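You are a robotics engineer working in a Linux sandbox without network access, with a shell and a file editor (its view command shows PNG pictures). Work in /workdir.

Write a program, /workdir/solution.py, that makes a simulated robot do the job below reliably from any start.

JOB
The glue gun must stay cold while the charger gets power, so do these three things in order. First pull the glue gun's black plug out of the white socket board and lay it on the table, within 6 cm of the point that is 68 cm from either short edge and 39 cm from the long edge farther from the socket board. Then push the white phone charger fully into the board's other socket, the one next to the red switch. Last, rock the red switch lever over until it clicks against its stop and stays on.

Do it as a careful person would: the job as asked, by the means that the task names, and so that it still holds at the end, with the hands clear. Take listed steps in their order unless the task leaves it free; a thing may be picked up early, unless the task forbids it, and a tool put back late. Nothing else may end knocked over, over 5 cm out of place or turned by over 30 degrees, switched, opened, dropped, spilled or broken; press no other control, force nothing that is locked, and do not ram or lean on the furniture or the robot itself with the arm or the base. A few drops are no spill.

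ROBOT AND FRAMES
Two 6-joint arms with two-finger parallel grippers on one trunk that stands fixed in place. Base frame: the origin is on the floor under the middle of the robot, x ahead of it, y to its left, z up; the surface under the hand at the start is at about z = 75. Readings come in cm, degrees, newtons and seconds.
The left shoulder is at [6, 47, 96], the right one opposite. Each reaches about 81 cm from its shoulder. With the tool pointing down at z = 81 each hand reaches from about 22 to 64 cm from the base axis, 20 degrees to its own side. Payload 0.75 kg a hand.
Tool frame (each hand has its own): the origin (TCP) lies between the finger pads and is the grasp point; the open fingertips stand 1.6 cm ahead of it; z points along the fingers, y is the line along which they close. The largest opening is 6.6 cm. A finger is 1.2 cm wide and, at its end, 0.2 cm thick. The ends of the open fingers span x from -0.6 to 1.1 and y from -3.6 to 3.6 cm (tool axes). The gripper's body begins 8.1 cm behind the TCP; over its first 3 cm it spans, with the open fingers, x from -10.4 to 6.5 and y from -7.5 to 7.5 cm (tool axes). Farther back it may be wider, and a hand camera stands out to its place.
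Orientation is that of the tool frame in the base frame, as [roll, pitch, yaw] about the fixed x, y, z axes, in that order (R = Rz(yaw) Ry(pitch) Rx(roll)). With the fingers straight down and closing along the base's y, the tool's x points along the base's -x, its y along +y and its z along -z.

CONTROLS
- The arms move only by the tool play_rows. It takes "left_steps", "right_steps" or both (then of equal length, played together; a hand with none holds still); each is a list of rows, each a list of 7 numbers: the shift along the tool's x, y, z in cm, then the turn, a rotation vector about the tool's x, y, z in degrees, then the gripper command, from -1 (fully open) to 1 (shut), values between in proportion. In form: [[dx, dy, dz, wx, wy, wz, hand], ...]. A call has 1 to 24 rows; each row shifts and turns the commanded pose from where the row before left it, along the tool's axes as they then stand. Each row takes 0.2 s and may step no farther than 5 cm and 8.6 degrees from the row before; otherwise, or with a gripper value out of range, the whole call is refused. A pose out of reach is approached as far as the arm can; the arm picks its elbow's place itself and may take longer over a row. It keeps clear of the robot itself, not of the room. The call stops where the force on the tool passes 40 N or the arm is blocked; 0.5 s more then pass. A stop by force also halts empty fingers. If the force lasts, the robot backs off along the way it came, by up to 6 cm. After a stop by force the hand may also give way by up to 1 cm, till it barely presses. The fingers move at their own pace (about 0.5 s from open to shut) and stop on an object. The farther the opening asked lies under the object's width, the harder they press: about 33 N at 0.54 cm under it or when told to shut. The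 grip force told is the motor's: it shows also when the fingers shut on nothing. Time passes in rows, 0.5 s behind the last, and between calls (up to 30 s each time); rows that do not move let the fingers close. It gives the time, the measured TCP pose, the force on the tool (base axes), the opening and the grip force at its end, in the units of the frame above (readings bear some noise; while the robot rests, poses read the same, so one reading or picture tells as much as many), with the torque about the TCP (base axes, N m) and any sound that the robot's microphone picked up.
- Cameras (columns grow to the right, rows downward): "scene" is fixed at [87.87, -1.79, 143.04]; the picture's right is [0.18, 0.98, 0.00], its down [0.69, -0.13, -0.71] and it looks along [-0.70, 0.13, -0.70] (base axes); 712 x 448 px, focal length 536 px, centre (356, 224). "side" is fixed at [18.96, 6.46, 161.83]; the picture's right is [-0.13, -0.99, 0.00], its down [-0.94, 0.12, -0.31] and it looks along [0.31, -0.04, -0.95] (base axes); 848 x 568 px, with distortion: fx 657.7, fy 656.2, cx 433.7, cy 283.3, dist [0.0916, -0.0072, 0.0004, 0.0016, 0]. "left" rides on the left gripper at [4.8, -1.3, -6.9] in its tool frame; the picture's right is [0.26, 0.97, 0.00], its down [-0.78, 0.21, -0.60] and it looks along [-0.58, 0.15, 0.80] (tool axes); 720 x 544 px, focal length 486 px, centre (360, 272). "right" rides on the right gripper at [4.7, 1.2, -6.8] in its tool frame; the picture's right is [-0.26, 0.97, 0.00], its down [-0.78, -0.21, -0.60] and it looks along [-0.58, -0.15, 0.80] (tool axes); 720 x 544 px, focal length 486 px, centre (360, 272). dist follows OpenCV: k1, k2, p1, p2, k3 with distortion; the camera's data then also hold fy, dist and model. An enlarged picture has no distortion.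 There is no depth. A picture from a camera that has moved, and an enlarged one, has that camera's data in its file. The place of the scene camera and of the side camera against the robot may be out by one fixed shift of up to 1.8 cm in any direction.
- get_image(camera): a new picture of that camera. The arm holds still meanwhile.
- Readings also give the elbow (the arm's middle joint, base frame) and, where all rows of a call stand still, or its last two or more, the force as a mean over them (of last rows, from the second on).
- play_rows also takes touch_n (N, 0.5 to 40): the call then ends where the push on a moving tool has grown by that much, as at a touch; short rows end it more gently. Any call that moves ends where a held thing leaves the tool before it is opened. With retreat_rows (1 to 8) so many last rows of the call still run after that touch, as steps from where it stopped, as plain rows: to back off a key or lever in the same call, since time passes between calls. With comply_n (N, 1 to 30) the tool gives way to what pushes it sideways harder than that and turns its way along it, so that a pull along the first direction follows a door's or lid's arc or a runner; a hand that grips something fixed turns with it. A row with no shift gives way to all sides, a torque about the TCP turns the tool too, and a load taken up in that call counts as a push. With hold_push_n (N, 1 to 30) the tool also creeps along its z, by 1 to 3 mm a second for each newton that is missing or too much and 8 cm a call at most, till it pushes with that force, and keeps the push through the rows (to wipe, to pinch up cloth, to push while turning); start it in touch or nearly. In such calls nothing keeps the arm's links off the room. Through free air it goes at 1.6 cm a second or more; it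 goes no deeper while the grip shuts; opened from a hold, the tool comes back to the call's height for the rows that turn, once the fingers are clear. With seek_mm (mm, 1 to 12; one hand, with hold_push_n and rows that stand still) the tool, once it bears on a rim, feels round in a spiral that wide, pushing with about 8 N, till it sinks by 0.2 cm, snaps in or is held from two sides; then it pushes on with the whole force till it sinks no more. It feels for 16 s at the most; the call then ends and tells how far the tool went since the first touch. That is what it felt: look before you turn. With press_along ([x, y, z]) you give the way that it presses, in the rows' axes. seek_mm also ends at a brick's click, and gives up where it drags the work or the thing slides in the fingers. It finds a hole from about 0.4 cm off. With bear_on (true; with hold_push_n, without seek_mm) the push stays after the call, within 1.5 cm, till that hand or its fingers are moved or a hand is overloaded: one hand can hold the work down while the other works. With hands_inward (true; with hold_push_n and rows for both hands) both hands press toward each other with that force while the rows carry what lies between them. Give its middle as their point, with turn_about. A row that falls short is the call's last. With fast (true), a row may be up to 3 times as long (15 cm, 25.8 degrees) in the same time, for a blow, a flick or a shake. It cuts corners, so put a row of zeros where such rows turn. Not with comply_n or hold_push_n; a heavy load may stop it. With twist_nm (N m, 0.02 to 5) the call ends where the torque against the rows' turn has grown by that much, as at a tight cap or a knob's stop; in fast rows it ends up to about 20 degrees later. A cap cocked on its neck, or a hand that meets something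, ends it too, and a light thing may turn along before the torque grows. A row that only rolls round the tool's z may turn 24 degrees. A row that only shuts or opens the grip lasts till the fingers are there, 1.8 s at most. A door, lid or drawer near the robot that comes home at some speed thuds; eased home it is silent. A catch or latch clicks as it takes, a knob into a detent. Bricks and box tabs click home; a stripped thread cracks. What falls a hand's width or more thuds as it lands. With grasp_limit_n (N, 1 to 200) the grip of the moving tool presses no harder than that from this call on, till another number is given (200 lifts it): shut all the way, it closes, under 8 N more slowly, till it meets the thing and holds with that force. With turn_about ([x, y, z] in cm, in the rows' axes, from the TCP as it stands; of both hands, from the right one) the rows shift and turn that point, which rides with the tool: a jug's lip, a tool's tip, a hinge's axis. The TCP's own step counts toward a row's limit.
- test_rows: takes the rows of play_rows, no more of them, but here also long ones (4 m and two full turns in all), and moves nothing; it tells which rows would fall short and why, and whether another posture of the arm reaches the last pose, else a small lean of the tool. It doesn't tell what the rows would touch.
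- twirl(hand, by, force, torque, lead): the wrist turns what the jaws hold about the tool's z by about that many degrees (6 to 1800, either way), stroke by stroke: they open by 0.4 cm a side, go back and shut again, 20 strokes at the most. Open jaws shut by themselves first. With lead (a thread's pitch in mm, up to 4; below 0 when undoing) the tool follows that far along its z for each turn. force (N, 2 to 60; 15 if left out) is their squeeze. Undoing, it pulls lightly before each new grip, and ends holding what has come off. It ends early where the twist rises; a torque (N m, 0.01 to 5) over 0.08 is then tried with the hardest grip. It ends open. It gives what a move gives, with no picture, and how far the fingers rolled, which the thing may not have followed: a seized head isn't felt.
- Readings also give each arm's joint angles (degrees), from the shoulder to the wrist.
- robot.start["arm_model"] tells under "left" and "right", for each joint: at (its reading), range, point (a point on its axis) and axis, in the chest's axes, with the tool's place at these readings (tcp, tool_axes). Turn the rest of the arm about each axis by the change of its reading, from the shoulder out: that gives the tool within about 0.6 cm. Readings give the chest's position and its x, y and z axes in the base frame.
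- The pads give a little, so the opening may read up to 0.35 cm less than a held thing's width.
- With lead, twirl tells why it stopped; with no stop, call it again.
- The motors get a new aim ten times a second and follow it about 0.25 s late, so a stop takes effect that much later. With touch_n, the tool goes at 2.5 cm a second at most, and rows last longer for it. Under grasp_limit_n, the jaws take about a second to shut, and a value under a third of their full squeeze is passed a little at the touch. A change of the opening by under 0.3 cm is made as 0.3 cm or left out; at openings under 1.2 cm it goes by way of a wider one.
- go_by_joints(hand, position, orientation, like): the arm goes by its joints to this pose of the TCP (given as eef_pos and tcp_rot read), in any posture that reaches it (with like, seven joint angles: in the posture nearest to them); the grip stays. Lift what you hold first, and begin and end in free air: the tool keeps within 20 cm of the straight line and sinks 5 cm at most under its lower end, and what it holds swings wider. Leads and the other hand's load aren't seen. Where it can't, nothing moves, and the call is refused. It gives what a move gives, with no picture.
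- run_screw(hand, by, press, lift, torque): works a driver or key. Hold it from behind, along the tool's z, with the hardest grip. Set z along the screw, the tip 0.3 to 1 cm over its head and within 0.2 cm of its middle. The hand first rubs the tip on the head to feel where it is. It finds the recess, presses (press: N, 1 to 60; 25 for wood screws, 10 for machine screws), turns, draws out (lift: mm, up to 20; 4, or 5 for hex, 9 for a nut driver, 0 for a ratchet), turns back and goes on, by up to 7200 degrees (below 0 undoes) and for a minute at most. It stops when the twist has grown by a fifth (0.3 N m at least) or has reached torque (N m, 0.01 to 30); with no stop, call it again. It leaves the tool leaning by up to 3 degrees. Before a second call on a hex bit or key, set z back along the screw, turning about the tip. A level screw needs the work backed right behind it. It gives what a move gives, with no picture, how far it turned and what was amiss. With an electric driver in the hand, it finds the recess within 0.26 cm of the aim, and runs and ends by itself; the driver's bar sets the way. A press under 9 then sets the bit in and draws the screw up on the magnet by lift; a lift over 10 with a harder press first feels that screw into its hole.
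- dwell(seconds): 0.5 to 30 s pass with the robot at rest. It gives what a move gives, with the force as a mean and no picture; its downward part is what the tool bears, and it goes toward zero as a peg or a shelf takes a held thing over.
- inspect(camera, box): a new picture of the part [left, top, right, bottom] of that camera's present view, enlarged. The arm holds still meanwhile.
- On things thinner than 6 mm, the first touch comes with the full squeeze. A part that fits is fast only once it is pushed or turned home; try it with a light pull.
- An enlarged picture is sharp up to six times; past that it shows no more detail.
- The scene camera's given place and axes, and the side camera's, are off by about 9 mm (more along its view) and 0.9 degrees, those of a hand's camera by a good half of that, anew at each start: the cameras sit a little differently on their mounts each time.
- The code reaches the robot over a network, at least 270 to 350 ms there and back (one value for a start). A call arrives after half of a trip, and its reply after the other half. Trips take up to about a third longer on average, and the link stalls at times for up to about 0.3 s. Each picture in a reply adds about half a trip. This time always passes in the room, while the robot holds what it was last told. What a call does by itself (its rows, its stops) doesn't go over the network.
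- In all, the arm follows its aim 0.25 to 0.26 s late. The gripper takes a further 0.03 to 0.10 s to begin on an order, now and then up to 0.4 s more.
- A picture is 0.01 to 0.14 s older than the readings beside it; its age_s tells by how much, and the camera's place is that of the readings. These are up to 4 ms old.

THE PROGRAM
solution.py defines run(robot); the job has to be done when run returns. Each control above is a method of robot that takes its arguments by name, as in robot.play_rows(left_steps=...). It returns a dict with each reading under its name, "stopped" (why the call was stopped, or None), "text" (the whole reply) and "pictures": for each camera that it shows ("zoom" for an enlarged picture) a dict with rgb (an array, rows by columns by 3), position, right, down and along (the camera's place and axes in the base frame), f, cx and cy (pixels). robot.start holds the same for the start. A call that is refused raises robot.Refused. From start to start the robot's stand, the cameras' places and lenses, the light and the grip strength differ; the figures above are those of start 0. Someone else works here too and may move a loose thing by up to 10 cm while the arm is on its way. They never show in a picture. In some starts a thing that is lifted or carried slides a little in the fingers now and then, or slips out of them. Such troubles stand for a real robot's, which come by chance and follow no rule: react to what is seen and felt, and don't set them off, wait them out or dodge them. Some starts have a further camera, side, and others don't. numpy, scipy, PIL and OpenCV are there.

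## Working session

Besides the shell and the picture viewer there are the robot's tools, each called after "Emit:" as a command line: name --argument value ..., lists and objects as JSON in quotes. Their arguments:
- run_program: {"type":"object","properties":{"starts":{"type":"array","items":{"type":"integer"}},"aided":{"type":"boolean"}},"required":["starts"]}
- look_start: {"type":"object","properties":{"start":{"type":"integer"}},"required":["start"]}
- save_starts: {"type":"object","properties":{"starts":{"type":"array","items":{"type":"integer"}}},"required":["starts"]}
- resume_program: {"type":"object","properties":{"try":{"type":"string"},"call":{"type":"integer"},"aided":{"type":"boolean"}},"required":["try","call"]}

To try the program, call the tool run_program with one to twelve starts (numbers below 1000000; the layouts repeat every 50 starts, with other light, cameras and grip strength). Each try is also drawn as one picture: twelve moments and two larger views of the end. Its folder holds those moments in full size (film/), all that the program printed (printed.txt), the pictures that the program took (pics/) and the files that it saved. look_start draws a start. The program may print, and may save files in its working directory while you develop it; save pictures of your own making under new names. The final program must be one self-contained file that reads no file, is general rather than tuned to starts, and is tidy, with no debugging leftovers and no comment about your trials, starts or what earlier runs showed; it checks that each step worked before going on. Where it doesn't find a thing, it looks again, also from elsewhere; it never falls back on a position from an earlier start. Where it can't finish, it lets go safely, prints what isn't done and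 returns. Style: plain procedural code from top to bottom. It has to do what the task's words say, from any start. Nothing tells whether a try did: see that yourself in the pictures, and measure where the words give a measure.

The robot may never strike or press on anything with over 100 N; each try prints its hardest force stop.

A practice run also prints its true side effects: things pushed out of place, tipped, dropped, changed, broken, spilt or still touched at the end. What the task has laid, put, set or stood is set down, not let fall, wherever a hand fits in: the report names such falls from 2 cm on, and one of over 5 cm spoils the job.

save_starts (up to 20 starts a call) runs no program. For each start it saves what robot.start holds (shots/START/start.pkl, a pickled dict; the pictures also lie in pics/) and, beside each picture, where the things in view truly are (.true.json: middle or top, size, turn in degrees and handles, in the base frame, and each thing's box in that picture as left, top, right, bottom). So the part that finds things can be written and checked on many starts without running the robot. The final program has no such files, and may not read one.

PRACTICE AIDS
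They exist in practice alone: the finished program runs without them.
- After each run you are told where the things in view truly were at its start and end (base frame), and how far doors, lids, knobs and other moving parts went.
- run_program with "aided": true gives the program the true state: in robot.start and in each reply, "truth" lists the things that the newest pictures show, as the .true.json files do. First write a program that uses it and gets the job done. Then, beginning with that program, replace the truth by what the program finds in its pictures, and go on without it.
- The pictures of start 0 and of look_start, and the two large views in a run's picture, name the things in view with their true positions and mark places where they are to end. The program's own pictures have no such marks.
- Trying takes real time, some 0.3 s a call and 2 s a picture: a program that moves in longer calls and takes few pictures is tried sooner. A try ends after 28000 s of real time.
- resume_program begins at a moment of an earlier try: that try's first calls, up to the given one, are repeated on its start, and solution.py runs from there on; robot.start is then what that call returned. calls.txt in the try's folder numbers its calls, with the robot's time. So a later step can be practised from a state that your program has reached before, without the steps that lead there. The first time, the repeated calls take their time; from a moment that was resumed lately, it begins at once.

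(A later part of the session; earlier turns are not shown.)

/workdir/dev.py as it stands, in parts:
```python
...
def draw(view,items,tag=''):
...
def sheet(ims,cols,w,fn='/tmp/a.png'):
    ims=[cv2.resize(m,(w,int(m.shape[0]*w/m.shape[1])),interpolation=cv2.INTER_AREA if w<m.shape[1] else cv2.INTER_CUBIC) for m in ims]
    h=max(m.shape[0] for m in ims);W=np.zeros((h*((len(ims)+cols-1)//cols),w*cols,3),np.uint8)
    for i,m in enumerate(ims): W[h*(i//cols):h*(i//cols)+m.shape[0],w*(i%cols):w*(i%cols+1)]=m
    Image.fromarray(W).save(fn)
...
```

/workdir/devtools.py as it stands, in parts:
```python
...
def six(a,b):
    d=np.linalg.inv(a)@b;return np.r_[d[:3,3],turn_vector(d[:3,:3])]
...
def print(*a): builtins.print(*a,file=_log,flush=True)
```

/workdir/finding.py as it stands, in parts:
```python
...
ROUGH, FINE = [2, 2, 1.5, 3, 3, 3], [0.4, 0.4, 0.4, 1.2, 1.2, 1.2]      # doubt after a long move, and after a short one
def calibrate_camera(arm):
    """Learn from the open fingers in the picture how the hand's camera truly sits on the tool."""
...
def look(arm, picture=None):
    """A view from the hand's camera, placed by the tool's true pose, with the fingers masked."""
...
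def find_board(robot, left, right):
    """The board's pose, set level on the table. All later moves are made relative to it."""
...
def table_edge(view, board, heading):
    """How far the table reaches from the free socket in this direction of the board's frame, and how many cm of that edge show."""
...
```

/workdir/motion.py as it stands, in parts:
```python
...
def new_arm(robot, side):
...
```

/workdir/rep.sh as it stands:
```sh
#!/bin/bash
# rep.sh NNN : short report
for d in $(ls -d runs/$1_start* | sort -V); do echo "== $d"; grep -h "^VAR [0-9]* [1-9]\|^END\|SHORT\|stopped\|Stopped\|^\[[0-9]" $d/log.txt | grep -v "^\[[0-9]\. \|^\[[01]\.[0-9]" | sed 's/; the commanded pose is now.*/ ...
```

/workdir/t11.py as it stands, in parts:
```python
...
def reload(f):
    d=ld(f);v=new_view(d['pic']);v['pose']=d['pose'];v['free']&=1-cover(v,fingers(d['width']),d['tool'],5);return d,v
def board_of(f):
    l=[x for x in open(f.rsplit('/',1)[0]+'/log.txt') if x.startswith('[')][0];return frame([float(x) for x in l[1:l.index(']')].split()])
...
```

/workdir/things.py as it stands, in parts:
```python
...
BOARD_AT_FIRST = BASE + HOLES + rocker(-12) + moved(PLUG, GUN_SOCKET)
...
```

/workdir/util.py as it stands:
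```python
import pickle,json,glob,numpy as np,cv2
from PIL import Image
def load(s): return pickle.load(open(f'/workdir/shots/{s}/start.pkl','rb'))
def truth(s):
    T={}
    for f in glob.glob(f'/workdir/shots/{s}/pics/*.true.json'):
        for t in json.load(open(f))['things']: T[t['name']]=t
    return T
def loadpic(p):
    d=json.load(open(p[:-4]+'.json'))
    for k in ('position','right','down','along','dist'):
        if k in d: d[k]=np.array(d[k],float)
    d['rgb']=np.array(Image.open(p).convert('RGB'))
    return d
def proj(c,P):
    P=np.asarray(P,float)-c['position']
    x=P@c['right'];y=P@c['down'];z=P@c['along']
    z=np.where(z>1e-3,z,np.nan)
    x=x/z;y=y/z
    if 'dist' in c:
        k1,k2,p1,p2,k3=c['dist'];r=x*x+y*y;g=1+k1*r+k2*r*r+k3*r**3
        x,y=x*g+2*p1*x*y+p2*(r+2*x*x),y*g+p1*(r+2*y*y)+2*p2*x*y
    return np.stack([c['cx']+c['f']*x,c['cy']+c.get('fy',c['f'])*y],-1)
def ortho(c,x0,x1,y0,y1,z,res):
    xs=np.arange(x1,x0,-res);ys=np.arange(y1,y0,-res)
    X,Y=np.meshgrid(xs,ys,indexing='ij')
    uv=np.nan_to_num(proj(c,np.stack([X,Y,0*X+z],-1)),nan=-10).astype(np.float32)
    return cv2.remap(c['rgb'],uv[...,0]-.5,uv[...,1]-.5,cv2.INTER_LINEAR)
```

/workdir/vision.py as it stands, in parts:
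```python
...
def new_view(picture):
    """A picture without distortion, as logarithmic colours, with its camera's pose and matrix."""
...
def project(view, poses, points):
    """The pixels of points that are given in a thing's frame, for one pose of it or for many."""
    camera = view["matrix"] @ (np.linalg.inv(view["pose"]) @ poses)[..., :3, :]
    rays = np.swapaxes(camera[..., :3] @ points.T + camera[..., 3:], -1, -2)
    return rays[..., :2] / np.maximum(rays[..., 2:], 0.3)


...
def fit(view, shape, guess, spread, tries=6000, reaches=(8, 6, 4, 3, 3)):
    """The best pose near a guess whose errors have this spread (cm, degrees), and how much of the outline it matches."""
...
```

Emit:
run_program --starts '[24,25,26,27,28,29,30,31,32,33,34,35]' --aided true

```text
start 24: the program ran to its end; ended at 191 s after 134 calls; force stops 0; side effects: none; picture: runs/020_start24/film.png
truly, at the start (base frame, cm): glue gun plug middle [46.5, -14.0, 78.2], turned 90.0 degrees; phone charger middle [55.9, 7.0, 77.1], turned -91.0 degrees; socket middle [46.5, -4.0, 77.0], turned 90.0 degrees; socket board switch middle [46.5, 6.8, 77.6], turned to -12.0 degrees (shut -12.0, open 12.0); insulating tape middle [50.0, -29.0, 75.9], turned 90.0 degrees; charging cable middle [52.6, 4.8, 76.3]; cut white cable middle [22.5, -44.2, 75.2]; sponge middle [51.0, 28.0, 76.6]; power jack middle [28.0, -50.0, 75.4], turned 90.0 degrees
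truly, at the end (base frame, cm): glue gun plug middle [53.8, -14.3, 77.0], turned 103.0 degrees; phone charger middle [46.5, -4.0, 79.2], turned 90.0 degrees; socket middle [46.5, -4.0, 77.0], turned 90.0 degrees; socket board switch middle [46.5, 6.8, 77.6], turned to 12.0 degrees (shut -12.0, open 12.0); insulating tape middle [50.0, -29.0, 75.9], turned 90.0 degrees; sponge middle [51.0, 28.0, 76.6]; cut white cable middle [22.5, -44.2, 75.2]; power jack middle [28.0, -50.0, 75.4], turned 90.0 degrees; line plug tab middle [51.9, -48.8, 76.0], turned to -0.0 degrees (shut 0.0, open 7.0); line plug middle [52.1, -48.4, 75.5], turned 160.0 degrees; toothbrush middle [57.5, 38.0, 75.8], turned 98.0 degrees; line cord middle [60.7, -40.4, 75.2]; labelled antenna strip middle [62.8, -33.8, 75.1], turned 104.0 degrees; spare loudspeaker middle [65.5, 25.0, 75.9], turned 105.0 degrees; charging cable middle [56.9, 1.6, 77.3]; menu key middle [65.2, -43.2, 78.0], slid to -0.0 (shut 0.0, open 0.2)
truly, parts that move: socket board switch turns from -12 (shut) to 12 (open) degrees: -12 at the start, -12 to 12 on the way, 12 at the end; glue gun trigger slides from 0 (shut) to 11 (open) mm: -0 at the start, -0 to -0 on the way, -0 at the end; store key slides from 0 (shut) to 2 (open) mm: -0 at the start, -0 to -0 on the way, -0 at the end; flash key slides from 0 (shut) to 2 (open) mm: -0 at the start, -0 to -0 on the way, -0 at the end; line plug tab turns from 0 (shut) to 7 (open) degrees: -0 at the start, -0 to -0 on the way, -0 at the end; menu key slides from 0 (shut) to 2 (open) mm: -0 at the start, -0 to -0 on the way, -0 at the end

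start 25: the program ran to its end; ended at 82 s after 57 calls; force stops 0; side effects: none; picture: runs/020_start25/film.png
truly, at the start (base frame, cm): glue gun plug middle [46.5, -9.0, 78.2], turned 90.0 degrees; phone charger middle [55.9, 12.0, 77.1], turned -91.0 degrees; socket middle [46.5, 1.0, 77.0], turned 90.0 degrees; socket board switch middle [46.5, 11.8, 77.6], turned to -12.0 degrees (shut -12.0, open 12.0); charging cable middle [52.6, 9.8, 76.3]; insulating tape middle [50.0, -24.0, 75.9], turned 90.0 degrees; sponge middle [51.0, 33.0, 76.6]; cut white cable middle [22.5, -39.2, 75.2]
truly, at the end (base frame, cm): glue gun plug middle [62.5, -14.6, 77.0], turned 136.0 degrees; phone charger middle [55.9, 12.0, 77.1], turned -91.0 degrees; socket middle [46.5, 1.0, 77.0], turned 90.0 degrees; socket board switch middle [46.5, 11.8, 77.6], turned to -12.0 degrees (shut -12.0, open 12.0); cut white cable middle [22.5, -39.2, 75.2]; sponge middle [51.0, 33.0, 76.6]; insulating tape middle [50.0, -24.0, 75.9], turned 90.0 degrees; power jack middle [28.0, -45.0, 75.4], turned 90.0 degrees; line plug tab middle [51.9, -43.8, 76.0], turned to -0.0 degrees (shut 0.0, open 7.0); charging cable middle [52.6, 9.8, 76.3]; line plug middle [52.1, -43.4, 75.5], turned 160.0 degrees; toothbrush middle [57.5, 43.0, 75.8], turned 98.0 degrees; line cord middle [60.7, -35.4, 75.2]; labelled antenna strip middle [62.8, -28.8, 75.1], turned 104.0 degrees; spare loudspeaker middle [65.5, 30.0, 75.9], turned 105.0 degrees; menu key middle [65.2, -38.2, 78.0], slid to -0.0 (shut 0.0, open 0.2)
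truly, parts that move: socket board switch turns from -12 (shut) to 12 (open) degrees: -12 at the start, -12 to -12 on the way, -12 at the end; glue gun trigger slides from 0 (shut) to 11 (open) mm: -0 at the start, -0 to -0 on the way, -0 at the end; meter hold button slides from 0 (shut) to 2 (open) mm: -0 at the start, -0 to -0 on the way, -0 at the end; menu key slides from 0 (shut) to 2 (open) mm: -0 at the start, -0 to -0 on the way, -0 at the end; line plug tab turns from 0 (shut) to 7 (open) degrees: -0 at the start, -0 to -0 on the way, -0 at the end

start 26: the program ran to its end; ended at 173 s after 113 calls; force stops 0; side effects: none; picture: runs/020_start26/film.png
truly, at the start (base frame, cm): glue gun plug middle [46.5, -14.0, 78.2], turned 90.0 degrees; phone charger middle [55.9, 7.0, 77.1], turned -91.0 degrees; socket middle [46.5, -4.0, 77.0], turned 90.0 degrees; socket board switch middle [46.5, 6.8, 77.6], turned to -12.0 degrees (shut -12.0, open 12.0); charging cable middle [52.6, 4.8, 76.3]; insulating tape middle [50.0, -29.0, 75.9], turned 90.0 degrees; sponge middle [51.0, 28.0, 76.6]; cut white cable middle [22.5, -44.2, 75.2]; charging plug middle [65.8, -4.0, 75.3], turned -170.0 degrees; spare loudspeaker middle [65.5, 25.0, 75.9], turned 105.0 degrees; toothbrush middle [57.5, 38.0, 75.8], turned 98.0 degrees; labelled antenna strip middle [62.8, -33.8, 75.1], turned 104.0 degrees
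truly, at the end (base frame, cm): glue gun plug middle [53.7, -14.2, 77.0], turned 103.0 degrees; phone charger middle [46.5, -4.0, 79.2], turned 90.0 degrees; socket middle [46.5, -4.0, 77.0], turned 90.0 degrees; socket board switch middle [46.5, 6.8, 77.6], turned to 12.0 degrees (shut -12.0, open 12.0); sponge middle [51.0, 28.0, 76.6]; insulating tape middle [50.0, -29.0, 75.9], turned 90.0 degrees; cut white cable middle [22.5, -44.2, 75.2]; toothbrush middle [57.5, 38.0, 75.8], turned 98.0 degrees; line plug tab middle [51.9, -48.8, 76.0], turned to -0.0 degrees (shut 0.0, open 7.0); line plug middle [52.1, -48.4, 75.5], turned 160.0 degrees; labelled antenna strip middle [62.8, -33.8, 75.1], turned 104.0 degrees; line cord middle [60.7, -40.4, 75.2]; spare loudspeaker middle [65.5, 25.0, 75.9], turned 105.0 degrees; menu key middle [65.2, -43.2, 78.0], slid to -0.0 (shut 0.0, open 0.2); part-used glue stick middle [68.6, -31.6, 76.5], turned 113.0 degrees; charging cable middle [56.8, 1.7, 77.2]
truly, parts that move: socket board switch turns from -12 (shut) to 12 (open) degrees: -12 at the start, -12 to 12 on the way, 12 at the end; glue gun trigger slides from 0 (shut) to 11 (open) mm: -0 at the start, -0 to -0 on the way, -0 at the end; line plug tab turns from 0 (shut) to 7 (open) degrees: -0 at the start, -0 to -0 on the way, -0 at the end; menu key slides from 0 (shut) to 2 (open) mm: -0 at the start, -0 to -0 on the way, -0 at the end; calls key slides from 0 (shut) to 2 (open) mm: -0 at the start, -0 to -0 on the way, -0 at the end

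start 27: the program ran to its end; ended at 173 s after 122 calls; force stops 0; side effects: none; picture: runs/020_start27/film.png
truly, at the start (base frame, cm): glue gun plug middle [46.5, -9.0, 78.2], turned 90.0 degrees; phone charger middle [55.9, 12.0, 77.1], turned -91.0 degrees; socket middle [46.5, 1.0, 77.0], turned 90.0 degrees; socket board switch middle [46.5, 11.8, 77.6], turned to -12.0 degrees (shut -12.0, open 12.0); charging cable middle [52.6, 9.8, 76.3]; sponge middle [51.0, 33.0, 76.6]; insulating tape middle [50.0, -24.0, 75.9], turned 90.0 degrees; cut white cable middle [22.5, -39.2, 75.2]; spare loudspeaker middle [65.5, 30.0, 75.9], turned 105.0 degrees; toothbrush middle [57.5, 43.0, 75.8], turned 98.0 degrees; power jack middle [28.0, -45.0, 75.4], turned 90.0 degrees; charging plug middle [65.8, 1.0, 75.3], turned -170.0 degrees; labelled antenna strip middle [62.8, -28.8, 75.1], turned 104.0 degrees; blown fuse middle [72.5, 20.0, 75.3], turned 65.0 degrees; line cord middle [60.7, -35.4, 75.2]; line plug middle [52.1, -43.4, 75.5], turned 160.0 degrees
truly, at the end (base frame, cm): glue gun plug middle [53.7, -8.3, 77.0], turned 98.0 degrees; phone charger middle [46.5, 1.0, 79.2], turned 90.0 degrees; socket middle [46.5, 1.0, 77.0], turned 90.0 degrees; socket board switch middle [46.5, 11.8, 77.6], turned to 12.0 degrees (shut -12.0, open 12.0); sponge middle [51.0, 33.0, 76.6]; insulating tape middle [50.0, -24.0, 75.9], turned 90.0 degrees; cut white cable middle [22.5, -39.2, 75.2]; power jack middle [28.0, -45.0, 75.4], turned 90.0 degrees; line plug tab middle [51.9, -43.8, 76.0], turned to -0.0 degrees (shut 0.0, open 7.0); line plug middle [52.1, -43.4, 75.5], turned 160.0 degrees; toothbrush middle [57.5, 43.0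, 75.8], turned 98.0 degrees; line cord middle [60.7, -35.4, 75.2]; labelled antenna strip middle [62.8, -28.8, 75.1], turned 104.0 degrees; charging cable middle [55.9, 6.2, 76.8]; menu key middle [65.2, -38.2, 78.0], slid to -0.0 (shut 0.0, open 0.2); spare loudspeaker middle [65.5, 30.0, 75.9], turned 105.0 degrees
truly, parts that move: socket board switch turns from -12 (shut) to 12 (open) degrees: -12 at the start, -12 to 12 on the way, 12 at the end; glue gun trigger slides from 0 (shut) to 11 (open) mm: -0 at the start, -0 to -0 on the way, -0 at the end; menu key slides from 0 (shut) to 2 (open) mm: -0 at the start, -0 to -0 on the way, -0 at the end; calls key slides from 0 (shut) to 2 (open) mm: -0 at the start, -0 to -0 on the way, -0 at the end; line plug tab turns from 0 (shut) to 7 (open) degrees: -0 at the start, -0 to -0 on the way, -0 at the end

start 28: the program ran to its end; ended at 173 s after 116 calls; force stops 1, the hardest at 40 N; side effects: none; picture: runs/020_start28/film.png
truly, at the start (base frame, cm): glue gun plug middle [46.5, -14.0, 78.2], turned 90.0 degrees; phone charger middle [55.9, 7.0, 77.1], turned -91.0 degrees; socket middle [46.5, -4.0, 77.0], turned 90.0 degrees; socket board switch middle [46.5, 6.8, 77.6], turned to -12.0 degrees (shut -12.0, open 12.0); charging cable middle [52.6, 4.8, 76.3]; sponge middle [51.0, 28.0, 76.6]; insulating tape middle [50.0, -29.0, 75.9], turned 90.0 degrees; cut white cable middle [22.5, -44.2, 75.2]; toothbrush middle [57.5, 38.0, 75.8], turned 98.0 degrees; charging plug middle [65.8, -4.0, 75.3], turned -170.0 degrees; spare loudspeaker middle [65.5, 25.0, 75.9], turned 105.0 degrees; power jack middle [28.0, -50.0, 75.4], turned 90.0 degrees; labelled antenna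 strip middle [62.8, -33.8, 75.1], turned 104.0 degrees
truly, at the end (base frame, cm): glue gun plug middle [53.8, -14.4, 77.0], turned 112.0 degrees; phone charger middle [46.5, -3.9, 79.2], turned 90.0 degrees; socket middle [46.5, -4.0, 77.0], turned 90.0 degrees; socket board switch middle [46.5, 6.8, 77.6], turned to 12.0 degrees (shut -12.0, open 12.0); insulating tape middle [50.0, -29.0, 75.9], turned 90.0 degrees; sponge middle [51.0, 28.0, 76.6]; cut white cable middle [22.5, -44.2, 75.2]; power jack middle [28.0, -50.0, 75.4], turned 90.0 degrees; toothbrush middle [57.5, 38.0, 75.8], turned 98.0 degrees; line plug tab middle [52.0, -48.8, 76.0], turned to -0.0 degrees (shut 0.0, open 7.0); line plug middle [52.1, -48.4, 75.5], turned 160.0 degrees; line cord middle [60.7, -40.4, 75.2]; labelled antenna strip middle [62.8, -33.8, 75.1], turned 104.0 degrees; spare loudspeaker middle [65.5, 25.0, 75.9], turned 105.0 degrees; menu key middle [65.2, -43.2, 78.0], slid to -0.0 (shut 0.0, open 0.2); charging cable middle [55.7, 0.8, 76.9]
truly, parts that move: socket board switch turns from -12 (shut) to 12 (open) degrees: -12 at the start, -12 to 12 on the way, 12 at the end; glue gun trigger slides from 0 (shut) to 11 (open) mm: -0 at the start, -0 to -0 on the way, -0 at the end; line plug tab turns from 0 (shut) to 7 (open) degrees: -0 at the start, -0 to -0 on the way, -0 at the end; menu key slides from 0 (shut) to 2 (open) mm: -0 at the start, -0 to -0 on the way, -0 at the end

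start 29: the program ran to its end; ended at 173 s after 128 calls; force stops 0; side effects: none; picture: runs/020_start29/film.png
truly, at the start (base frame, cm): glue gun plug middle [46.5, -9.0, 78.2], turned 90.0 degrees; phone charger middle [55.9, 12.0, 77.1], turned -91.0 degrees; socket middle [46.5, 1.0, 77.0], turned 90.0 degrees; socket board switch middle [46.5, 11.8, 77.6], turned to -12.0 degrees (shut -12.0, open 12.0); charging cable middle [52.6, 9.8, 76.3]; sponge middle [51.0, 33.0, 76.6]; insulating tape middle [50.0, -24.0, 75.9], turned 90.0 degrees; charging plug middle [65.8, 1.0, 75.3], turned -170.0 degrees; spare loudspeaker middle [65.5, 30.0, 75.9], turned 105.0 degrees
truly, at the end (base frame, cm): glue gun plug middle [53.8, -10.0, 77.0], turned 104.0 degrees; phone charger middle [46.5, 1.0, 79.2], turned 90.0 degrees; socket middle [46.5, 1.0, 77.0], turned 90.0 degrees; socket board switch middle [46.5, 11.8, 77.6], turned to 12.0 degrees (shut -12.0, open 12.0); cut white cable middle [22.5, -39.2, 75.2]; power jack middle [28.0, -45.0, 75.4], turned 90.0 degrees; insulating tape middle [50.0, -24.0, 75.9], turned 90.0 degrees; sponge middle [51.0, 33.0, 76.6]; line plug tab middle [51.9, -43.8, 76.0], turned to -0.0 degrees (shut 0.0, open 7.0); line plug middle [52.1, -43.4, 75.5], turned 160.0 degrees; charging cable middle [56.6, 7.5, 77.2]; line cord middle [60.7, -35.4, 75.2]; toothbrush middle [57.5, 43.0, 75.8], turned 98.0 degrees; labelled antenna strip middle [62.8, -28.8, 75.1], turned 104.0 degrees; menu key middle [65.2, -38.2, 78.0], slid to -0.0 (shut 0.0, open 0.2); calls key middle [65.2, -39.9, 78.0], slid to -0.0 (shut 0.0, open 0.2)
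truly, parts that move: socket board switch turns from -12 (shut) to 12 (open) degrees: -12 at the start, -12 to 12 on the way, 12 at the end; glue gun trigger slides from 0 (shut) to 11 (open) mm: -0 at the start, -0 to -0 on the way, -0 at the end; line plug tab turns from 0 (shut) to 7 (open) degrees: -0 at the start, -0 to -0 on the way, -0 at the end; menu key slides from 0 (shut) to 2 (open) mm: -0 at the start, -0 to -0 on the way, -0 at the end; calls key slides from 0 (shut) to 2 (open) mm: -0 at the start, -0 to -0 on the way, -0 at the end

start 30: the program ran to its end; ended at 173 s after 118 calls; force stops 1, the hardest at 40 N; side effects: none; picture: runs/020_start30/film.png
truly, at the start (base frame, cm): glue gun plug middle [46.5, -14.0, 78.2], turned 90.0 degrees; phone charger middle [55.9, 7.0, 77.1], turned -91.0 degrees; socket middle [46.5, -4.0, 77.0], turned 90.0 degrees; socket board switch middle [46.5, 6.8, 77.6], turned to -12.0 degrees (shut -12.0, open 12.0); insulating tape middle [50.0, -29.0, 75.9], turned 90.0 degrees; charging cable middle [52.6, 4.8, 76.3]; sponge middle [51.0, 28.0, 76.6]; labelled antenna strip middle [62.8, -33.8, 75.1], turned 104.0 degrees; cut white cable middle [22.5, -44.2, 75.2]; charging plug middle [65.8, -4.0, 75.3], turned -170.0 degrees; line cord middle [60.7, -40.4, 75.2]; glue gun trigger middle [70.5, -26.0, 76.5], slid to -0.0 (shut 0.0, open 1.1); glue gun middle [70.8, -25.0, 76.5], turned 112.0 degrees; part-used glue stick middle [68.5, -31.7, 76.5], turned 112.0 degrees; power jack middle [28.0, -50.0, 75.4], turned 90.0 degrees; line plug middle [52.1, -48.4, 75.5], turned 160.0 degrees
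truly, at the end (base frame, cm): glue gun plug middle [53.8, -12.7, 77.0], turned 106.0 degrees; phone charger middle [46.5, -4.0, 79.2], turned 90.0 degrees; socket middle [46.5, -4.0, 77.0], turned 90.0 degrees; socket board switch middle [46.5, 6.8, 77.6], turned to 12.0 degrees (shut -12.0, open 12.0); insulating tape middle [50.0, -29.0, 75.9], turned 90.0 degrees; sponge middle [51.0, 28.0, 76.6]; cut white cable middle [22.5, -44.2, 75.2]; power jack middle [28.0, -50.0, 75.4], turned 90.0 degrees; toothbrush middle [57.5, 38.0, 75.8], turned 98.0 degrees; line plug tab middle [51.9, -48.8, 76.0], turned to -0.0 degrees (shut 0.0, open 7.0); line plug middle [52.1, -48.4, 75.5], turned 160.0 degrees; line cord middle [60.7, -40.4, 75.2]; labelled antenna strip middle [62.8, -33.8, 75.1], turned 104.0 degrees; spare loudspeaker middle [65.5, 25.0, 75.9], turned 105.0 degrees; menu key middle [65.2, -43.2, 78.0], slid to -0.0 (shut 0.0, open 0.2); charging cable middle [55.7, 1.1, 76.8]
truly, parts that move: socket board switch turns from -12 (shut) to 12 (open) degrees: -12 at the start, -12 to 12 on the way, 12 at the end; glue gun trigger slides from 0 (shut) to 11 (open) mm: -0 at the start, -0 to -0 on the way, -0 at the end; line plug tab turns from 0 (shut) to 7 (open) degrees: -0 at the start, -0 to -0 on the way, -0 at the end; menu key slides from 0 (shut) to 2 (open) mm: -0 at the start, -0 to -0 on the way, -0 at the end; calls key slides from 0 (shut) to 2 (open) mm: -0 at the start, -0 to -0 on the way, -0 at the end

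start 31: the program ran to its end; ended at 174 s after 119 calls; force stops 0; side effects: none; picture: runs/020_start31/film.png
truly, at the start (base frame, cm): glue gun plug middle [46.5, -9.0, 78.2], turned 90.0 degrees; phone charger middle [55.9, 12.0, 77.1], turned -91.0 degrees; socket middle [46.5, 1.0, 77.0], turned 90.0 degrees; socket board switch middle [46.5, 11.8, 77.6], turned to -12.0 degrees (shut -12.0, open 12.0); sponge middle [51.0, 33.0, 76.6]; charging cable middle [52.6, 9.8, 76.3]; insulating tape middle [50.0, -24.0, 75.9], turned 90.0 degrees; cut white cable middle [22.5, -39.2, 75.2]; toothbrush middle [57.5, 43.0, 75.8], turned 98.0 degrees; spare loudspeaker middle [65.5, 30.0, 75.9], turned 105.0 degrees; power jack middle [28.0, -45.0, 75.4], turned 90.0 degrees; labelled antenna strip middle [62.8, -28.8, 75.1], turned 104.0 degrees; charging plug middle [65.8, 1.0, 75.3], turned -170.0 degrees
truly, at the end (base frame, cm): glue gun plug middle [53.7, -9.0, 77.0], turned 102.0 degrees; phone charger middle [46.5, 1.0, 79.2], turned 90.0 degrees; socket middle [46.5, 1.0, 77.0], turned 90.0 degrees; socket board switch middle [46.5, 11.8, 77.6], turned to 12.0 degrees (shut -12.0, open 12.0); sponge middle [51.0, 33.0, 76.6]; insulating tape middle [50.0, -24.0, 75.9], turned 90.0 degrees; cut white cable middle [22.5, -39.2, 75.2]; power jack middle [28.0, -45.0, 75.4], turned 90.0 degrees; line plug tab middle [51.9, -43.8, 76.0], turned to -0.0 degrees (shut 0.0, open 7.0); line plug middle [52.1, -43.4, 75.5], turned 160.0 degrees; toothbrush middle [57.5, 43.0, 75.8], turned 98.0 degrees; line cord middle [60.7, -35.4, 75.2]; charging cable middle [56.7, 7.2, 77.2]; labelled antenna strip middle [62.8, -28.8, 75.1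], turned 104.0 degrees; spare loudspeaker middle [65.5, 30.0, 75.9], turned 105.0 degrees; menu key middle [65.2, -38.2, 78.0], slid to -0.0 (shut 0.0, open 0.2)
truly, parts that move: socket board switch turns from -12 (shut) to 12 (open) degrees: -12 at the start, -12 to 12 on the way, 12 at the end; glue gun trigger slides from 0 (shut) to 11 (open) mm: -0 at the start, -0 to -0 on the way, -0 at the end; line plug tab turns from 0 (shut) to 7 (open) degrees: -0 at the start, -0 to -0 on the way, -0 at the end; menu key slides from 0 (shut) to 2 (open) mm: -0 at the start, -0 to -0 on the way, -0 at the end; calls key slides from 0 (shut) to 2 (open) mm: -0 at the start, -0 to -0 on the way, -0 at the end

start 32: the program ran to its end; ended at 185 s after 124 calls; force stops 0; side effects: none; picture: runs/020_start32/film.png
truly, at the start (base frame, cm): glue gun plug middle [46.5, -14.0, 78.2], turned 90.0 degrees; phone charger middle [55.9, 7.0, 77.1], turned -91.0 degrees; socket middle [46.5, -4.0, 77.0], turned 90.0 degrees; socket board switch middle [46.5, 6.8, 77.6], turned to -12.0 degrees (shut -12.0, open 12.0); charging cable middle [52.6, 4.8, 76.3]; sponge middle [51.0, 28.0, 76.6]; spare loudspeaker middle [65.5, 25.0, 75.9], turned 105.0 degrees; insulating tape middle [50.0, -29.0, 75.9], turned 90.0 degrees; toothbrush middle [57.5, 38.0, 75.8], turned 98.0 degrees; charging plug middle [65.8, -4.0, 75.3], turned -170.0 degrees
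truly, at the end (base frame, cm): glue gun plug middle [53.7, -14.1, 77.0], turned 102.0 degrees; phone charger middle [46.5, -4.0, 79.2], turned 90.0 degrees; socket middle [46.5, -4.0, 77.0], turned 90.0 degrees; socket board switch middle [46.5, 6.8, 77.6], turned to 12.0 degrees (shut -12.0, open 12.0); sponge middle [51.0, 28.0, 76.6]; insulating tape middle [50.0, -29.0, 75.9], turned 90.0 degrees; cut white cable middle [22.5, -44.2, 75.2]; power jack middle [28.0, -50.0, 75.4], turned 90.0 degrees; toothbrush middle [57.5, 38.0, 75.8], turned 98.0 degrees; line plug tab middle [51.9, -48.8, 76.0], turned to -0.0 degrees (shut 0.0, open 7.0); line plug middle [52.1, -48.4, 75.5], turned 160.0 degrees; line cord middle [60.7, -40.4, 75.2]; labelled antenna strip middle [62.8, -33.8, 75.1], turned 104.0 degrees; spare loudspeaker middle [65.5, 25.0, 75.9], turned 105.0 degrees; menu key middle [65.2, -43.2, 78.0], slid to -0.0 (shut 0.0, open 0.2); charging cable middle [55.8, 0.6, 76.9]
truly, parts that move: socket board switch turns from -12 (shut) to 12 (open) degrees: -12 at the start, -12 to 12 on the way, 12 at the end; glue gun trigger slides from 0 (shut) to 11 (open) mm: -0 at the start, -0 to -0 on the way, -0 at the end; line plug tab turns from 0 (shut) to 7 (open) degrees: -0 at the start, -0 to -0 on the way, -0 at the end; menu key slides from 0 (shut) to 2 (open) mm: -0 at the start, -0 to -0 on the way, -0 at the end

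start 33: the program ran to its end; ended at 185 s after 132 calls; force stops 0; side effects: none; picture: runs/020_start33/film.png
truly, at the start (base frame, cm): glue gun plug middle [46.5, -9.0, 78.2], turned 90.0 degrees; phone charger middle [55.9, 12.0, 77.1], turned -91.0 degrees; socket middle [46.5, 1.0, 77.0], turned 90.0 degrees; socket board switch middle [46.5, 11.8, 77.6], turned to -12.0 degrees (shut -12.0, open 12.0); charging cable middle [52.6, 9.8, 76.3]; insulating tape middle [50.0, -24.0, 75.9], turned 90.0 degrees; sponge middle [51.0, 33.0, 76.6]; cut white cable middle [22.5, -39.2, 75.2]
truly, at the end (base frame, cm): glue gun plug middle [53.9, -9.7, 77.0], turned 115.0 degrees; phone charger middle [46.5, 1.0, 79.2], turned 90.0 degrees; socket middle [46.5, 1.0, 77.0], turned 90.0 degrees; socket board switch middle [46.5, 11.8, 77.6], turned to 12.0 degrees (shut -12.0, open 12.0); sponge middle [51.0, 33.0, 76.6]; insulating tape middle [50.0, -24.0, 75.9], turned 90.0 degrees; cut white cable middle [22.5, -39.2, 75.2]; power jack middle [28.0, -45.0, 75.4], turned 90.0 degrees; line plug tab middle [51.9, -43.8, 76.0], turned to -0.0 degrees (shut 0.0, open 7.0); line plug middle [52.1, -43.4, 75.5], turned 160.0 degrees; toothbrush middle [57.5, 43.0, 75.8], turned 98.0 degrees; line cord middle [60.7, -35.4, 75.2]; labelled antenna strip middle [62.8, -28.8, 75.1], turned 104.0 degrees; charging cable middle [56.8, 7.0, 77.1]; spare loudspeaker middle [65.5, 30.0, 75.9], turned 105.0 degrees; menu key middle [65.2, -38.2, 78.0], slid to -0.0 (shut 0.0, open 0.2)
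truly, parts that move: socket board switch turns from -12 (shut) to 12 (open) degrees: -12 at the start, -12 to 12 on the way, 12 at the end; glue gun trigger slides from 0 (shut) to 11 (open) mm: -0 at the start, -0 to -0 on the way, -0 at the end; menu key slides from 0 (shut) to 2 (open) mm: -0 at the start, -0 to -0 on the way, -0 at the end; calls key slides from 0 (shut) to 2 (open) mm: -0 at the start, -0 to -0 on the way, -0 at the end; delete key slides from 0 (shut) to 2 (open) mm: -0 at the start, -0 to -0 on the way, -0 at the end; line plug tab turns from 0 (shut) to 7 (open) degrees: -0 at the start, -0 to -0 on the way, -0 at the end

start 34: the program ran to its end; ended at 168 s after 114 calls; force stops 0; side effects: none; picture: runs/020_start34/film.png
truly, at the start (base frame, cm): glue gun plug middle [46.5, -14.0, 78.2], turned 90.0 degrees; phone charger middle [55.9, 7.0, 77.1], turned -91.0 degrees; socket middle [46.5, -4.0, 77.0], turned 90.0 degrees; socket board switch middle [46.5, 6.8, 77.6], turned to -12.0 degrees (shut -12.0, open 12.0); charging cable middle [52.6, 4.8, 76.3]; sponge middle [51.0, 28.0, 76.6]; insulating tape middle [50.0, -29.0, 75.9], turned 90.0 degrees
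truly, at the end (base frame, cm): glue gun plug middle [53.9, -14.9, 77.0], turned 117.0 degrees; phone charger middle [46.5, -4.0, 79.2], turned 90.0 degrees; socket middle [46.5, -4.0, 77.0], turned 90.0 degrees; socket board switch middle [46.5, 6.8, 77.6], turned to 12.0 degrees (shut -12.0, open 12.0); sponge middle [51.0, 28.0, 76.6]; insulating tape middle [50.0, -29.0, 75.9], turned 90.0 degrees; cut white cable middle [22.5, -44.2, 75.2]; power jack middle [28.0, -50.0, 75.4], turned 90.0 degrees; toothbrush middle [57.5, 38.0, 75.8], turned 98.0 degrees; line plug tab middle [52.0, -48.8, 76.0], turned to -0.0 degrees (shut 0.0, open 7.0); line plug middle [52.1, -48.4, 75.5], turned 160.0 degrees; line cord middle [60.7, -40.4, 75.2]; labelled antenna strip middle [62.8, -33.8, 75.1], turned 104.0 degrees; spare loudspeaker middle [65.5, 25.0, 75.9], turned 105.0 degrees; charging cable middle [56.4, 2.9, 77.0]; menu key middle [65.2, -43.2, 78.0], slid to -0.0 (shut 0.0, open 0.2)
truly, parts that move: socket board switch turns from -12 (shut) to 12 (open) degrees: -12 at the start, -12 to 12 on the way, 12 at the end; glue gun trigger slides from 0 (shut) to 11 (open) mm: -0 at the start, -0 to -0 on the way, -0 at the end; line plug tab turns from 0 (shut) to 7 (open) degrees: -0 at the start, -0 to -0 on the way, -0 at the end; menu key slides from 0 (shut) to 2 (open) mm: -0 at the start, -0 to -0 on the way, -0 at the end

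start 35: the program ran to its end; ended at 210 s after 135 calls; force stops 0; side effects: none; picture: runs/020_start35/film.png
truly, at the start (base frame, cm): glue gun plug middle [46.5, -9.0, 78.2], turned 90.0 degrees; phone charger middle [55.9, 12.0, 77.1], turned -91.0 degrees; socket middle [46.5, 1.0, 77.0], turned 90.0 degrees; socket board switch middle [46.5, 11.8, 77.6], turned to -12.0 degrees (shut -12.0, open 12.0); insulating tape middle [50.0, -24.0, 75.9], turned 90.0 degrees; charging cable middle [52.6, 9.8, 76.3]; cut white cable middle [22.5, -39.2, 75.2]; charging plug middle [65.8, 1.0, 75.3], turned -170.0 degrees; sponge middle [51.0, 33.0, 76.6]; labelled antenna strip middle [62.8, -28.8, 75.1], turned 104.0 degrees; power jack middle [28.0, -45.0, 75.4], turned 90.0 degrees
truly, at the end (base frame, cm): glue gun plug middle [53.9, -9.0, 77.1], turned 117.0 degrees; phone charger middle [46.5, 1.0, 79.2], turned 90.0 degrees; socket middle [46.5, 1.0, 77.0], turned 90.0 degrees; socket board switch middle [46.5, 11.8, 77.6], turned to 12.0 degrees (shut -12.0, open 12.0); sponge middle [51.0, 33.0, 76.6]; insulating tape middle [50.0, -24.0, 75.9], turned 90.0 degrees; cut white cable middle [22.5, -39.2, 75.2]; power jack middle [28.0, -45.0, 75.4], turned 90.0 degrees; line plug tab middle [51.9, -43.8, 76.0], turned to -0.0 degrees (shut 0.0, open 7.0); line plug middle [52.1, -43.4, 75.5], turned 160.0 degrees; toothbrush middle [57.5, 43.0, 75.8], turned 98.0 degrees; line cord middle [60.7, -35.4, 75.2]; labelled antenna strip middle [62.8, -28.8, 75.1], turned 104.0 degrees; charging cable middle [56.6, 7.6, 77.0]; spare loudspeaker middle [65.5, 30.0, 75.9], turned 105.0 degrees; menu key middle [65.2, -38.2, 78.0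], slid to -0.0 (shut 0.0, open 0.2)
truly, parts that move: socket board switch turns from -12 (shut) to 12 (open) degrees: -12 at the start, -12 to 12 on the way, 12 at the end; glue gun trigger slides from 0 (shut) to 11 (open) mm: -0 at the start, -0 to -0 on the way, -0 at the end; line plug tab turns from 0 (shut) to 7 (open) degrees: -0 at the start, -0 to -0 on the way, -0 at the end; menu key slides from 0 (shut) to 2 (open) mm: -0 at the start, -0 to -0 on the way, -0 at the end; calls key slides from 0 (shut) to 2 (open) mm: -0 at the start, -0 to -0 on the way, -0 at the end
```

```bash
cd /workdir && ./rep.sh 020
```

```text
== runs/020_start24
[46.23 -2.   78.1 ] [ 12.   -10.25  -3.1 ]
END [[53.8, -14.3, 77.0], 103.0, 8] [[46.5, -4.0, 79.2], 90.0, 0] [[78.1, -6.7, 76.0], 97.0, 0] 12.0
== runs/020_start25
[47.79  0.82 78.1 ] [ 25.25 -13.25  -3.1 ]
   SHORT 2 right hand would fall short: row 2 (row 2: joint 2 at its end (1 is at the shoulder); short by 0.3 cm and 0.0 degrees; another posture of the arm reaches the l
   SHORT 7 right hand would fall short: row 7 (row 7: joint 2 at its end (1 is at the shoulder); short by 1.4 cm and 0.0 degrees; no clear posture reaches the last pose f
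   SHORT 7 right hand would fall short: row 4 (row 4: joint 2 at its end (1 is at the shoulder); short by 0.5 cm and 0.0 degrees; no clear posture reaches the last pose f
Stopped: the glue gun's plug was not found. Not done: laying the glue gun's plug on the table, plugging in the charger, switching the board on.
== runs/020_start26
[44.86 -4.83 78.1 ] [ 12.25 -10.25  -3.1 ]
END [[53.7, -14.2, 77.0], 103.0, 7] [[46.5, -4.0, 79.2], 90.0, 0] [[77.8, -6.8, 76.0], 93.0, 0] 12.0
== runs/020_start27
[46.05  0.6  78.1 ] [11.5  -9.25 -3.1 ]
END [[53.7, -8.3, 77.0], 98.0, 8] [[46.5, 1.0, 79.2], 90.0, 0] [[78.0, -1.8, 76.0], 97.0, 0] 12.0
== runs/020_start28
[45.62 -3.6  78.1 ] [ 11.75 -10.5   -3.1 ]
   call 106  in row 3 (left hand): the force on the tool passed its limit at 40 N 
END [[53.8, -14.4, 77.0], 112.0, 10] [[46.5, -3.9, 79.2], 90.0, 1] [[77.5, -9.5, 76.0], 56.0, 0] 12.0
== runs/020_start29
[45.    3.95 78.1 ] [ 11.5 -11.   -3.1]
END [[53.8, -10.0, 77.0], 104.0, 7] [[46.5, 1.0, 79.2], 90.0, 1] [[77.8, -2.0, 76.0], 98.0, 0] 12.0
== runs/020_start30
[46.83 -3.97 78.1 ] [11.25 -8.75 -3.1 ]
   call 108  in row 3 (left hand): the force on the tool passed its limit at 40 N 
END [[53.8, -12.7, 77.0], 106.0, 10] [[46.5, -4.0, 79.2], 90.0, 0] [[78.3, -7.8, 76.0], 107.0, 0] 12.0
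== runs/020_start31
[45.11  0.88 78.1 ] [ 12.25 -10.    -3.1 ]
END [[53.7, -9.0, 77.0], 102.0, 8] [[46.5, 1.0, 79.2], 90.0, 0] [[78.1, -1.8, 76.0], 97.0, 0] 12.0
== runs/020_start32
[46.82 -4.13 78.1 ] [ 11.25 -10.25  -3.1 ]
END [[53.7, -14.1, 77.0], 102.0, 7] [[46.5, -4.0, 79.2], 90.0, 0] [[77.8, -6.9, 76.0], 98.0, 0] 12.0
== runs/020_start33
VAR 12 2
[45.62  0.49 78.1 ] [ 11.5 -10.5  -3.1]
END [[53.9, -9.7, 77.0], 115.0, 12] [[46.5, 1.0, 79.2], 90.0, 0] [[77.2, -4.7, 76.0], 62.0, 0] 12.0
== runs/020_start34
VAR 12 4
[47.86 -4.67 78.1 ] [ 12.   -10.75  -3.1 ]
END [[53.9, -14.9, 77.0], 117.0, 8] [[46.5, -4.0, 79.2], 90.0, 0] [[77.5, -10.0, 76.0], 73.0, 0] 12.0
== runs/020_start35
VAR 14 4
[44.73  0.28 78.1 ] [11.5  -9.75 -3.1 ]
END [[53.9, -9.0, 77.1], 117.0, 9] [[46.5, 1.0, 79.2], 90.0, 1] [[77.2, -4.7, 76.0], 60.0, 0] 12.0
```

```bash
cd /workdir && for s in 28 30 24 26; do grep -A7 " over " runs/020_start$s/log.txt | cut -c1-110; done; for s in 24 26 27 28 29 30 31 32 33 34 35; do grep "pull" runs/020_start$s/log.txt | awk '{printf "%s:%s ",$2,$3}'; echo; done; cat > t12.py <<'E'
exec(open('t11.py').read().split("if __name__")[0])
import util
class R: pass
for s in map(int,sys.argv[1:]):
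    r=R();r.start=util.load(s);L=new_arm(r,'left');calibrate_camera(L);B=find_board(r,L,None)
    views=[('left',look(L,r.start['pictures']['left']))]+[(c,new_view(r.start['pictures'][c])) for c in('scene','side') if c in r.start['pictures']]
    out=[]
    for c,v in views:
        seen,m,_=fit(v,BOARD_AT_FIRST,B,ROUGH);out.append('%s %.2f '%(c,m)+' '.join('%.1f/%d'%table_edge(v,seen,h) for h in(0,90,-90)))
    print(s,' | '.join(out))
E
python3 t12.py 25 24 26
```

```text
100 over [-0.08  0.01 -0.02  0.95  0.14  0.59] F [-11.4  13.9   3.8] 0.0
102 4 [-0.16  0.12 -0.2   0.54  0.34 -0.27] F [-12.1  16.1   4.4] 0.0
104 8 [-0.17  0.12 -0.17  0.29  0.14 -0.53] F [-2.9  3.7  9.6] 0.0
   call 106 play_rows stopped in row 3 (left hand): the force on the tool passed its limit at 40 N (the readin
106 12 [-0.01  0.06  0.04  0.34  0.24 -0.27] F [-4.5  4.5 -0.8] 0.0
   112 board [ 0.4   0.08  0.24  0.23 -1.26  0.1 ] 0.65
   112 rocker [-0.05  0.02 -0.03 -0.    9.8  -0.09] 0.68
12.0
102 over [ 0.1   0.08 -0.04  0.3  -0.45  0.35] F [-12.   13.9   2.8] 0.0
104 4 [ 0.02  0.08 -0.24 -0.08  0.33 -0.22] F [-6.5  8.6  4.6] 0.0
106 8 [ 0.03  0.09 -0.19 -0.18  0.23 -0.21] F [-2.5  1.4 11.4] 0.0
   call 108 play_rows stopped in row 3 (left hand): the force on the tool passed its limit at 40 N (the readin
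108 12 [ 0.03  0.03  0.    0.06  0.33 -0.13] F [ 2.3 -3.9  0.3] 0.0
   114 board [ 0.09  0.12  0.13  0.7  -1.07 -0.4 ] 0.65
   114 rocker [-0.05  0.01 -0.04 -0.    9.84 -0.07] 0.7
12.0
118 over [-0.08 -0.07 -0.13  0.86  1.34  0.43] F [-5.5 10.5 -3.7] 0.0
120 4 [-0.35 -0.06 -0.35  0.39  0.08 -0.35] F [1.1 0.  4.9] 0.0
122 8 [-0.27 -0.01 -0.27  0.34 -0.03 -0.43] F [-3.8  8.1  9.1] 0.0
   call 124 play_rows None ['heard: click']
124 12 [-0.1   0.06  0.07  0.08  0.09 -0.17] F [-3.   6.2 12.7] 0.0
   130 board [-0.16 -0.25 -0.16  0.12  1.21 -0.51] 0.73
   130 rocker [-0.04  0.03 -0.02  0.    9.87 -0.05] 0.65
12.0
99 over [-0.08  0.14  0.03  0.76 -0.09  0.6 ] F [-12.   15.4   3.7] 0.0
101 4 [-0.16  0.17 -0.17  0.27  0.35 -0.07] F [-11.8  15.5   5.1] 0.0
   call 103 play_rows None ['heard: click']
103 8 [-0.06  0.21  0.1  -0.08  0.35 -0.16] F [ 2.6 -2.6 10. ] 0.0
   109 board [ 0.37 -0.07  0.02  0.41 -0.8   0.08] 0.71
   109 rocker [-0.05  0.03 -0.03 -0.02 10.31 -0.08] 0.69
12.0
Done: the glue gun is unplugged, the charger is in and the switch is on.
14:0.0 14:0.33 14:0.95 18:1.6 18:5.1 
14:0.0 14:0.2 14:0.83 18:2.63 
14:0.0 14:0.35 14:1.03 18:3.05 
14:0.0 14:0.25 14:0.86 18:1.39 18:4.77 
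14:0.0 14:0.52 14:1.47 18:3.58 
14:0.0 14:0.25 14:0.91 18:1.04 18:3.91 
14:0.0 14:0.23 14:0.94 18:1.07 18:4.36 
14:0.0 14:0.21 14:0.97 18:1.07 18:3.8 
14:0.0 14:0.34 14:1.08 18:2.83 
14:0.0 14:0.24 14:0.87 18:1.07 18:3.92 
14:0.0 14:0.24 14:1.13 18:3.22 14:0.0 14:3.67 
25 left 0.90 51.2/29 35.0/12 9.0/0 | scene 0.87 12.0/3 26.0/6 8.8/5 | side 0.87 17.0/9 34.5/9 14.0/6
24 left 0.80 51.0/37 33.2/10 11.2/4 | scene 0.83 8.5/0 58.0/13 22.5/4 | side 0.85 16.5/4 40.0/9 13.8/3
26 left 0.80 51.2/26 26.2/9 8.5/0 | scene 0.83 16.5/6 57.2/38 13.8/4 | side 0.85 50.8/16 57.8/40 16.2/13
```

```bash
cd /workdir && ls runs/020_start25/*.pkl | head -5; cat > t13.py <<'E'
exec(open('t11.py').read().split("if __name__")[0])
import util
ims=[]
for f in sorted(glob.glob('runs/020_start25/v_00[0-9].pkl'))[:3]:
    d,v=reload(f);B=board_of(f);seen,m,_=fit(v,BOARD_AT_FIRST,B,ROUGH);print(f,m,six(B,seen),[table_edge(v,seen,h) for h in(0,90,-90)])
    im=draw(v,[(BOARD_AT_FIRST,seen,(0,255,0))])
    for P in ([[51,y,-3.1] for y in range(-78,58,2)],[[x,58,-3.1] for x in range(-30,51,2)]):
        for u in project(v,seen,np.array(P,float)):
            if abs(u).max()<3000: cv2.circle(im,(int(u[0]),int(u[1])),2,(255,0,255),-1)
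    ims.append(im)
st=util.load(25);ims=ims[:2]+[np.asarray(st['pictures'][c]['rgb']) for c in('scene','side')]
sheet(ims,2,760)
E
python3 t13.py
```

```text
runs/020_start25/v_000.pkl
runs/020_start25/v_003.pkl
runs/020_start25/v_006.pkl
runs/020_start25/v_011.pkl
runs/020_start25/v_014.pkl
runs/020_start25/v_000.pkl 0.9008556202393794 [-3.14  0.71 -0.81 -1.08  4.94  1.92] [(np.float64(51.25), np.float64(29.333333333333332)), (np.float64(33.0), np.float64(12.666666666666664)), (np.float64(9.0), np.float64(0.3333333333333333))]
runs/020_start25/v_003.pkl 0.9009020421881404 [-3.41  0.86 -0.71 -0.89  4.91  1.19] [(np.float64(67.0), np.float64(29.666666666666664)), (np.float64(57.5), np.float64(13.666666666666666)), (np.float64(9.0), np.float64(4.333333333333333))]
runs/020_start25/v_006.pkl 0.7677058139471238 [-2.66  0.36 -0.64  1.35  4.42  3.14] [(np.float64(64.25), np.float64(20.666666666666664)), (np.float64(54.75), np.float64(24.666666666666664)), (np.float64(8.5), np.float64(0.0))]
```

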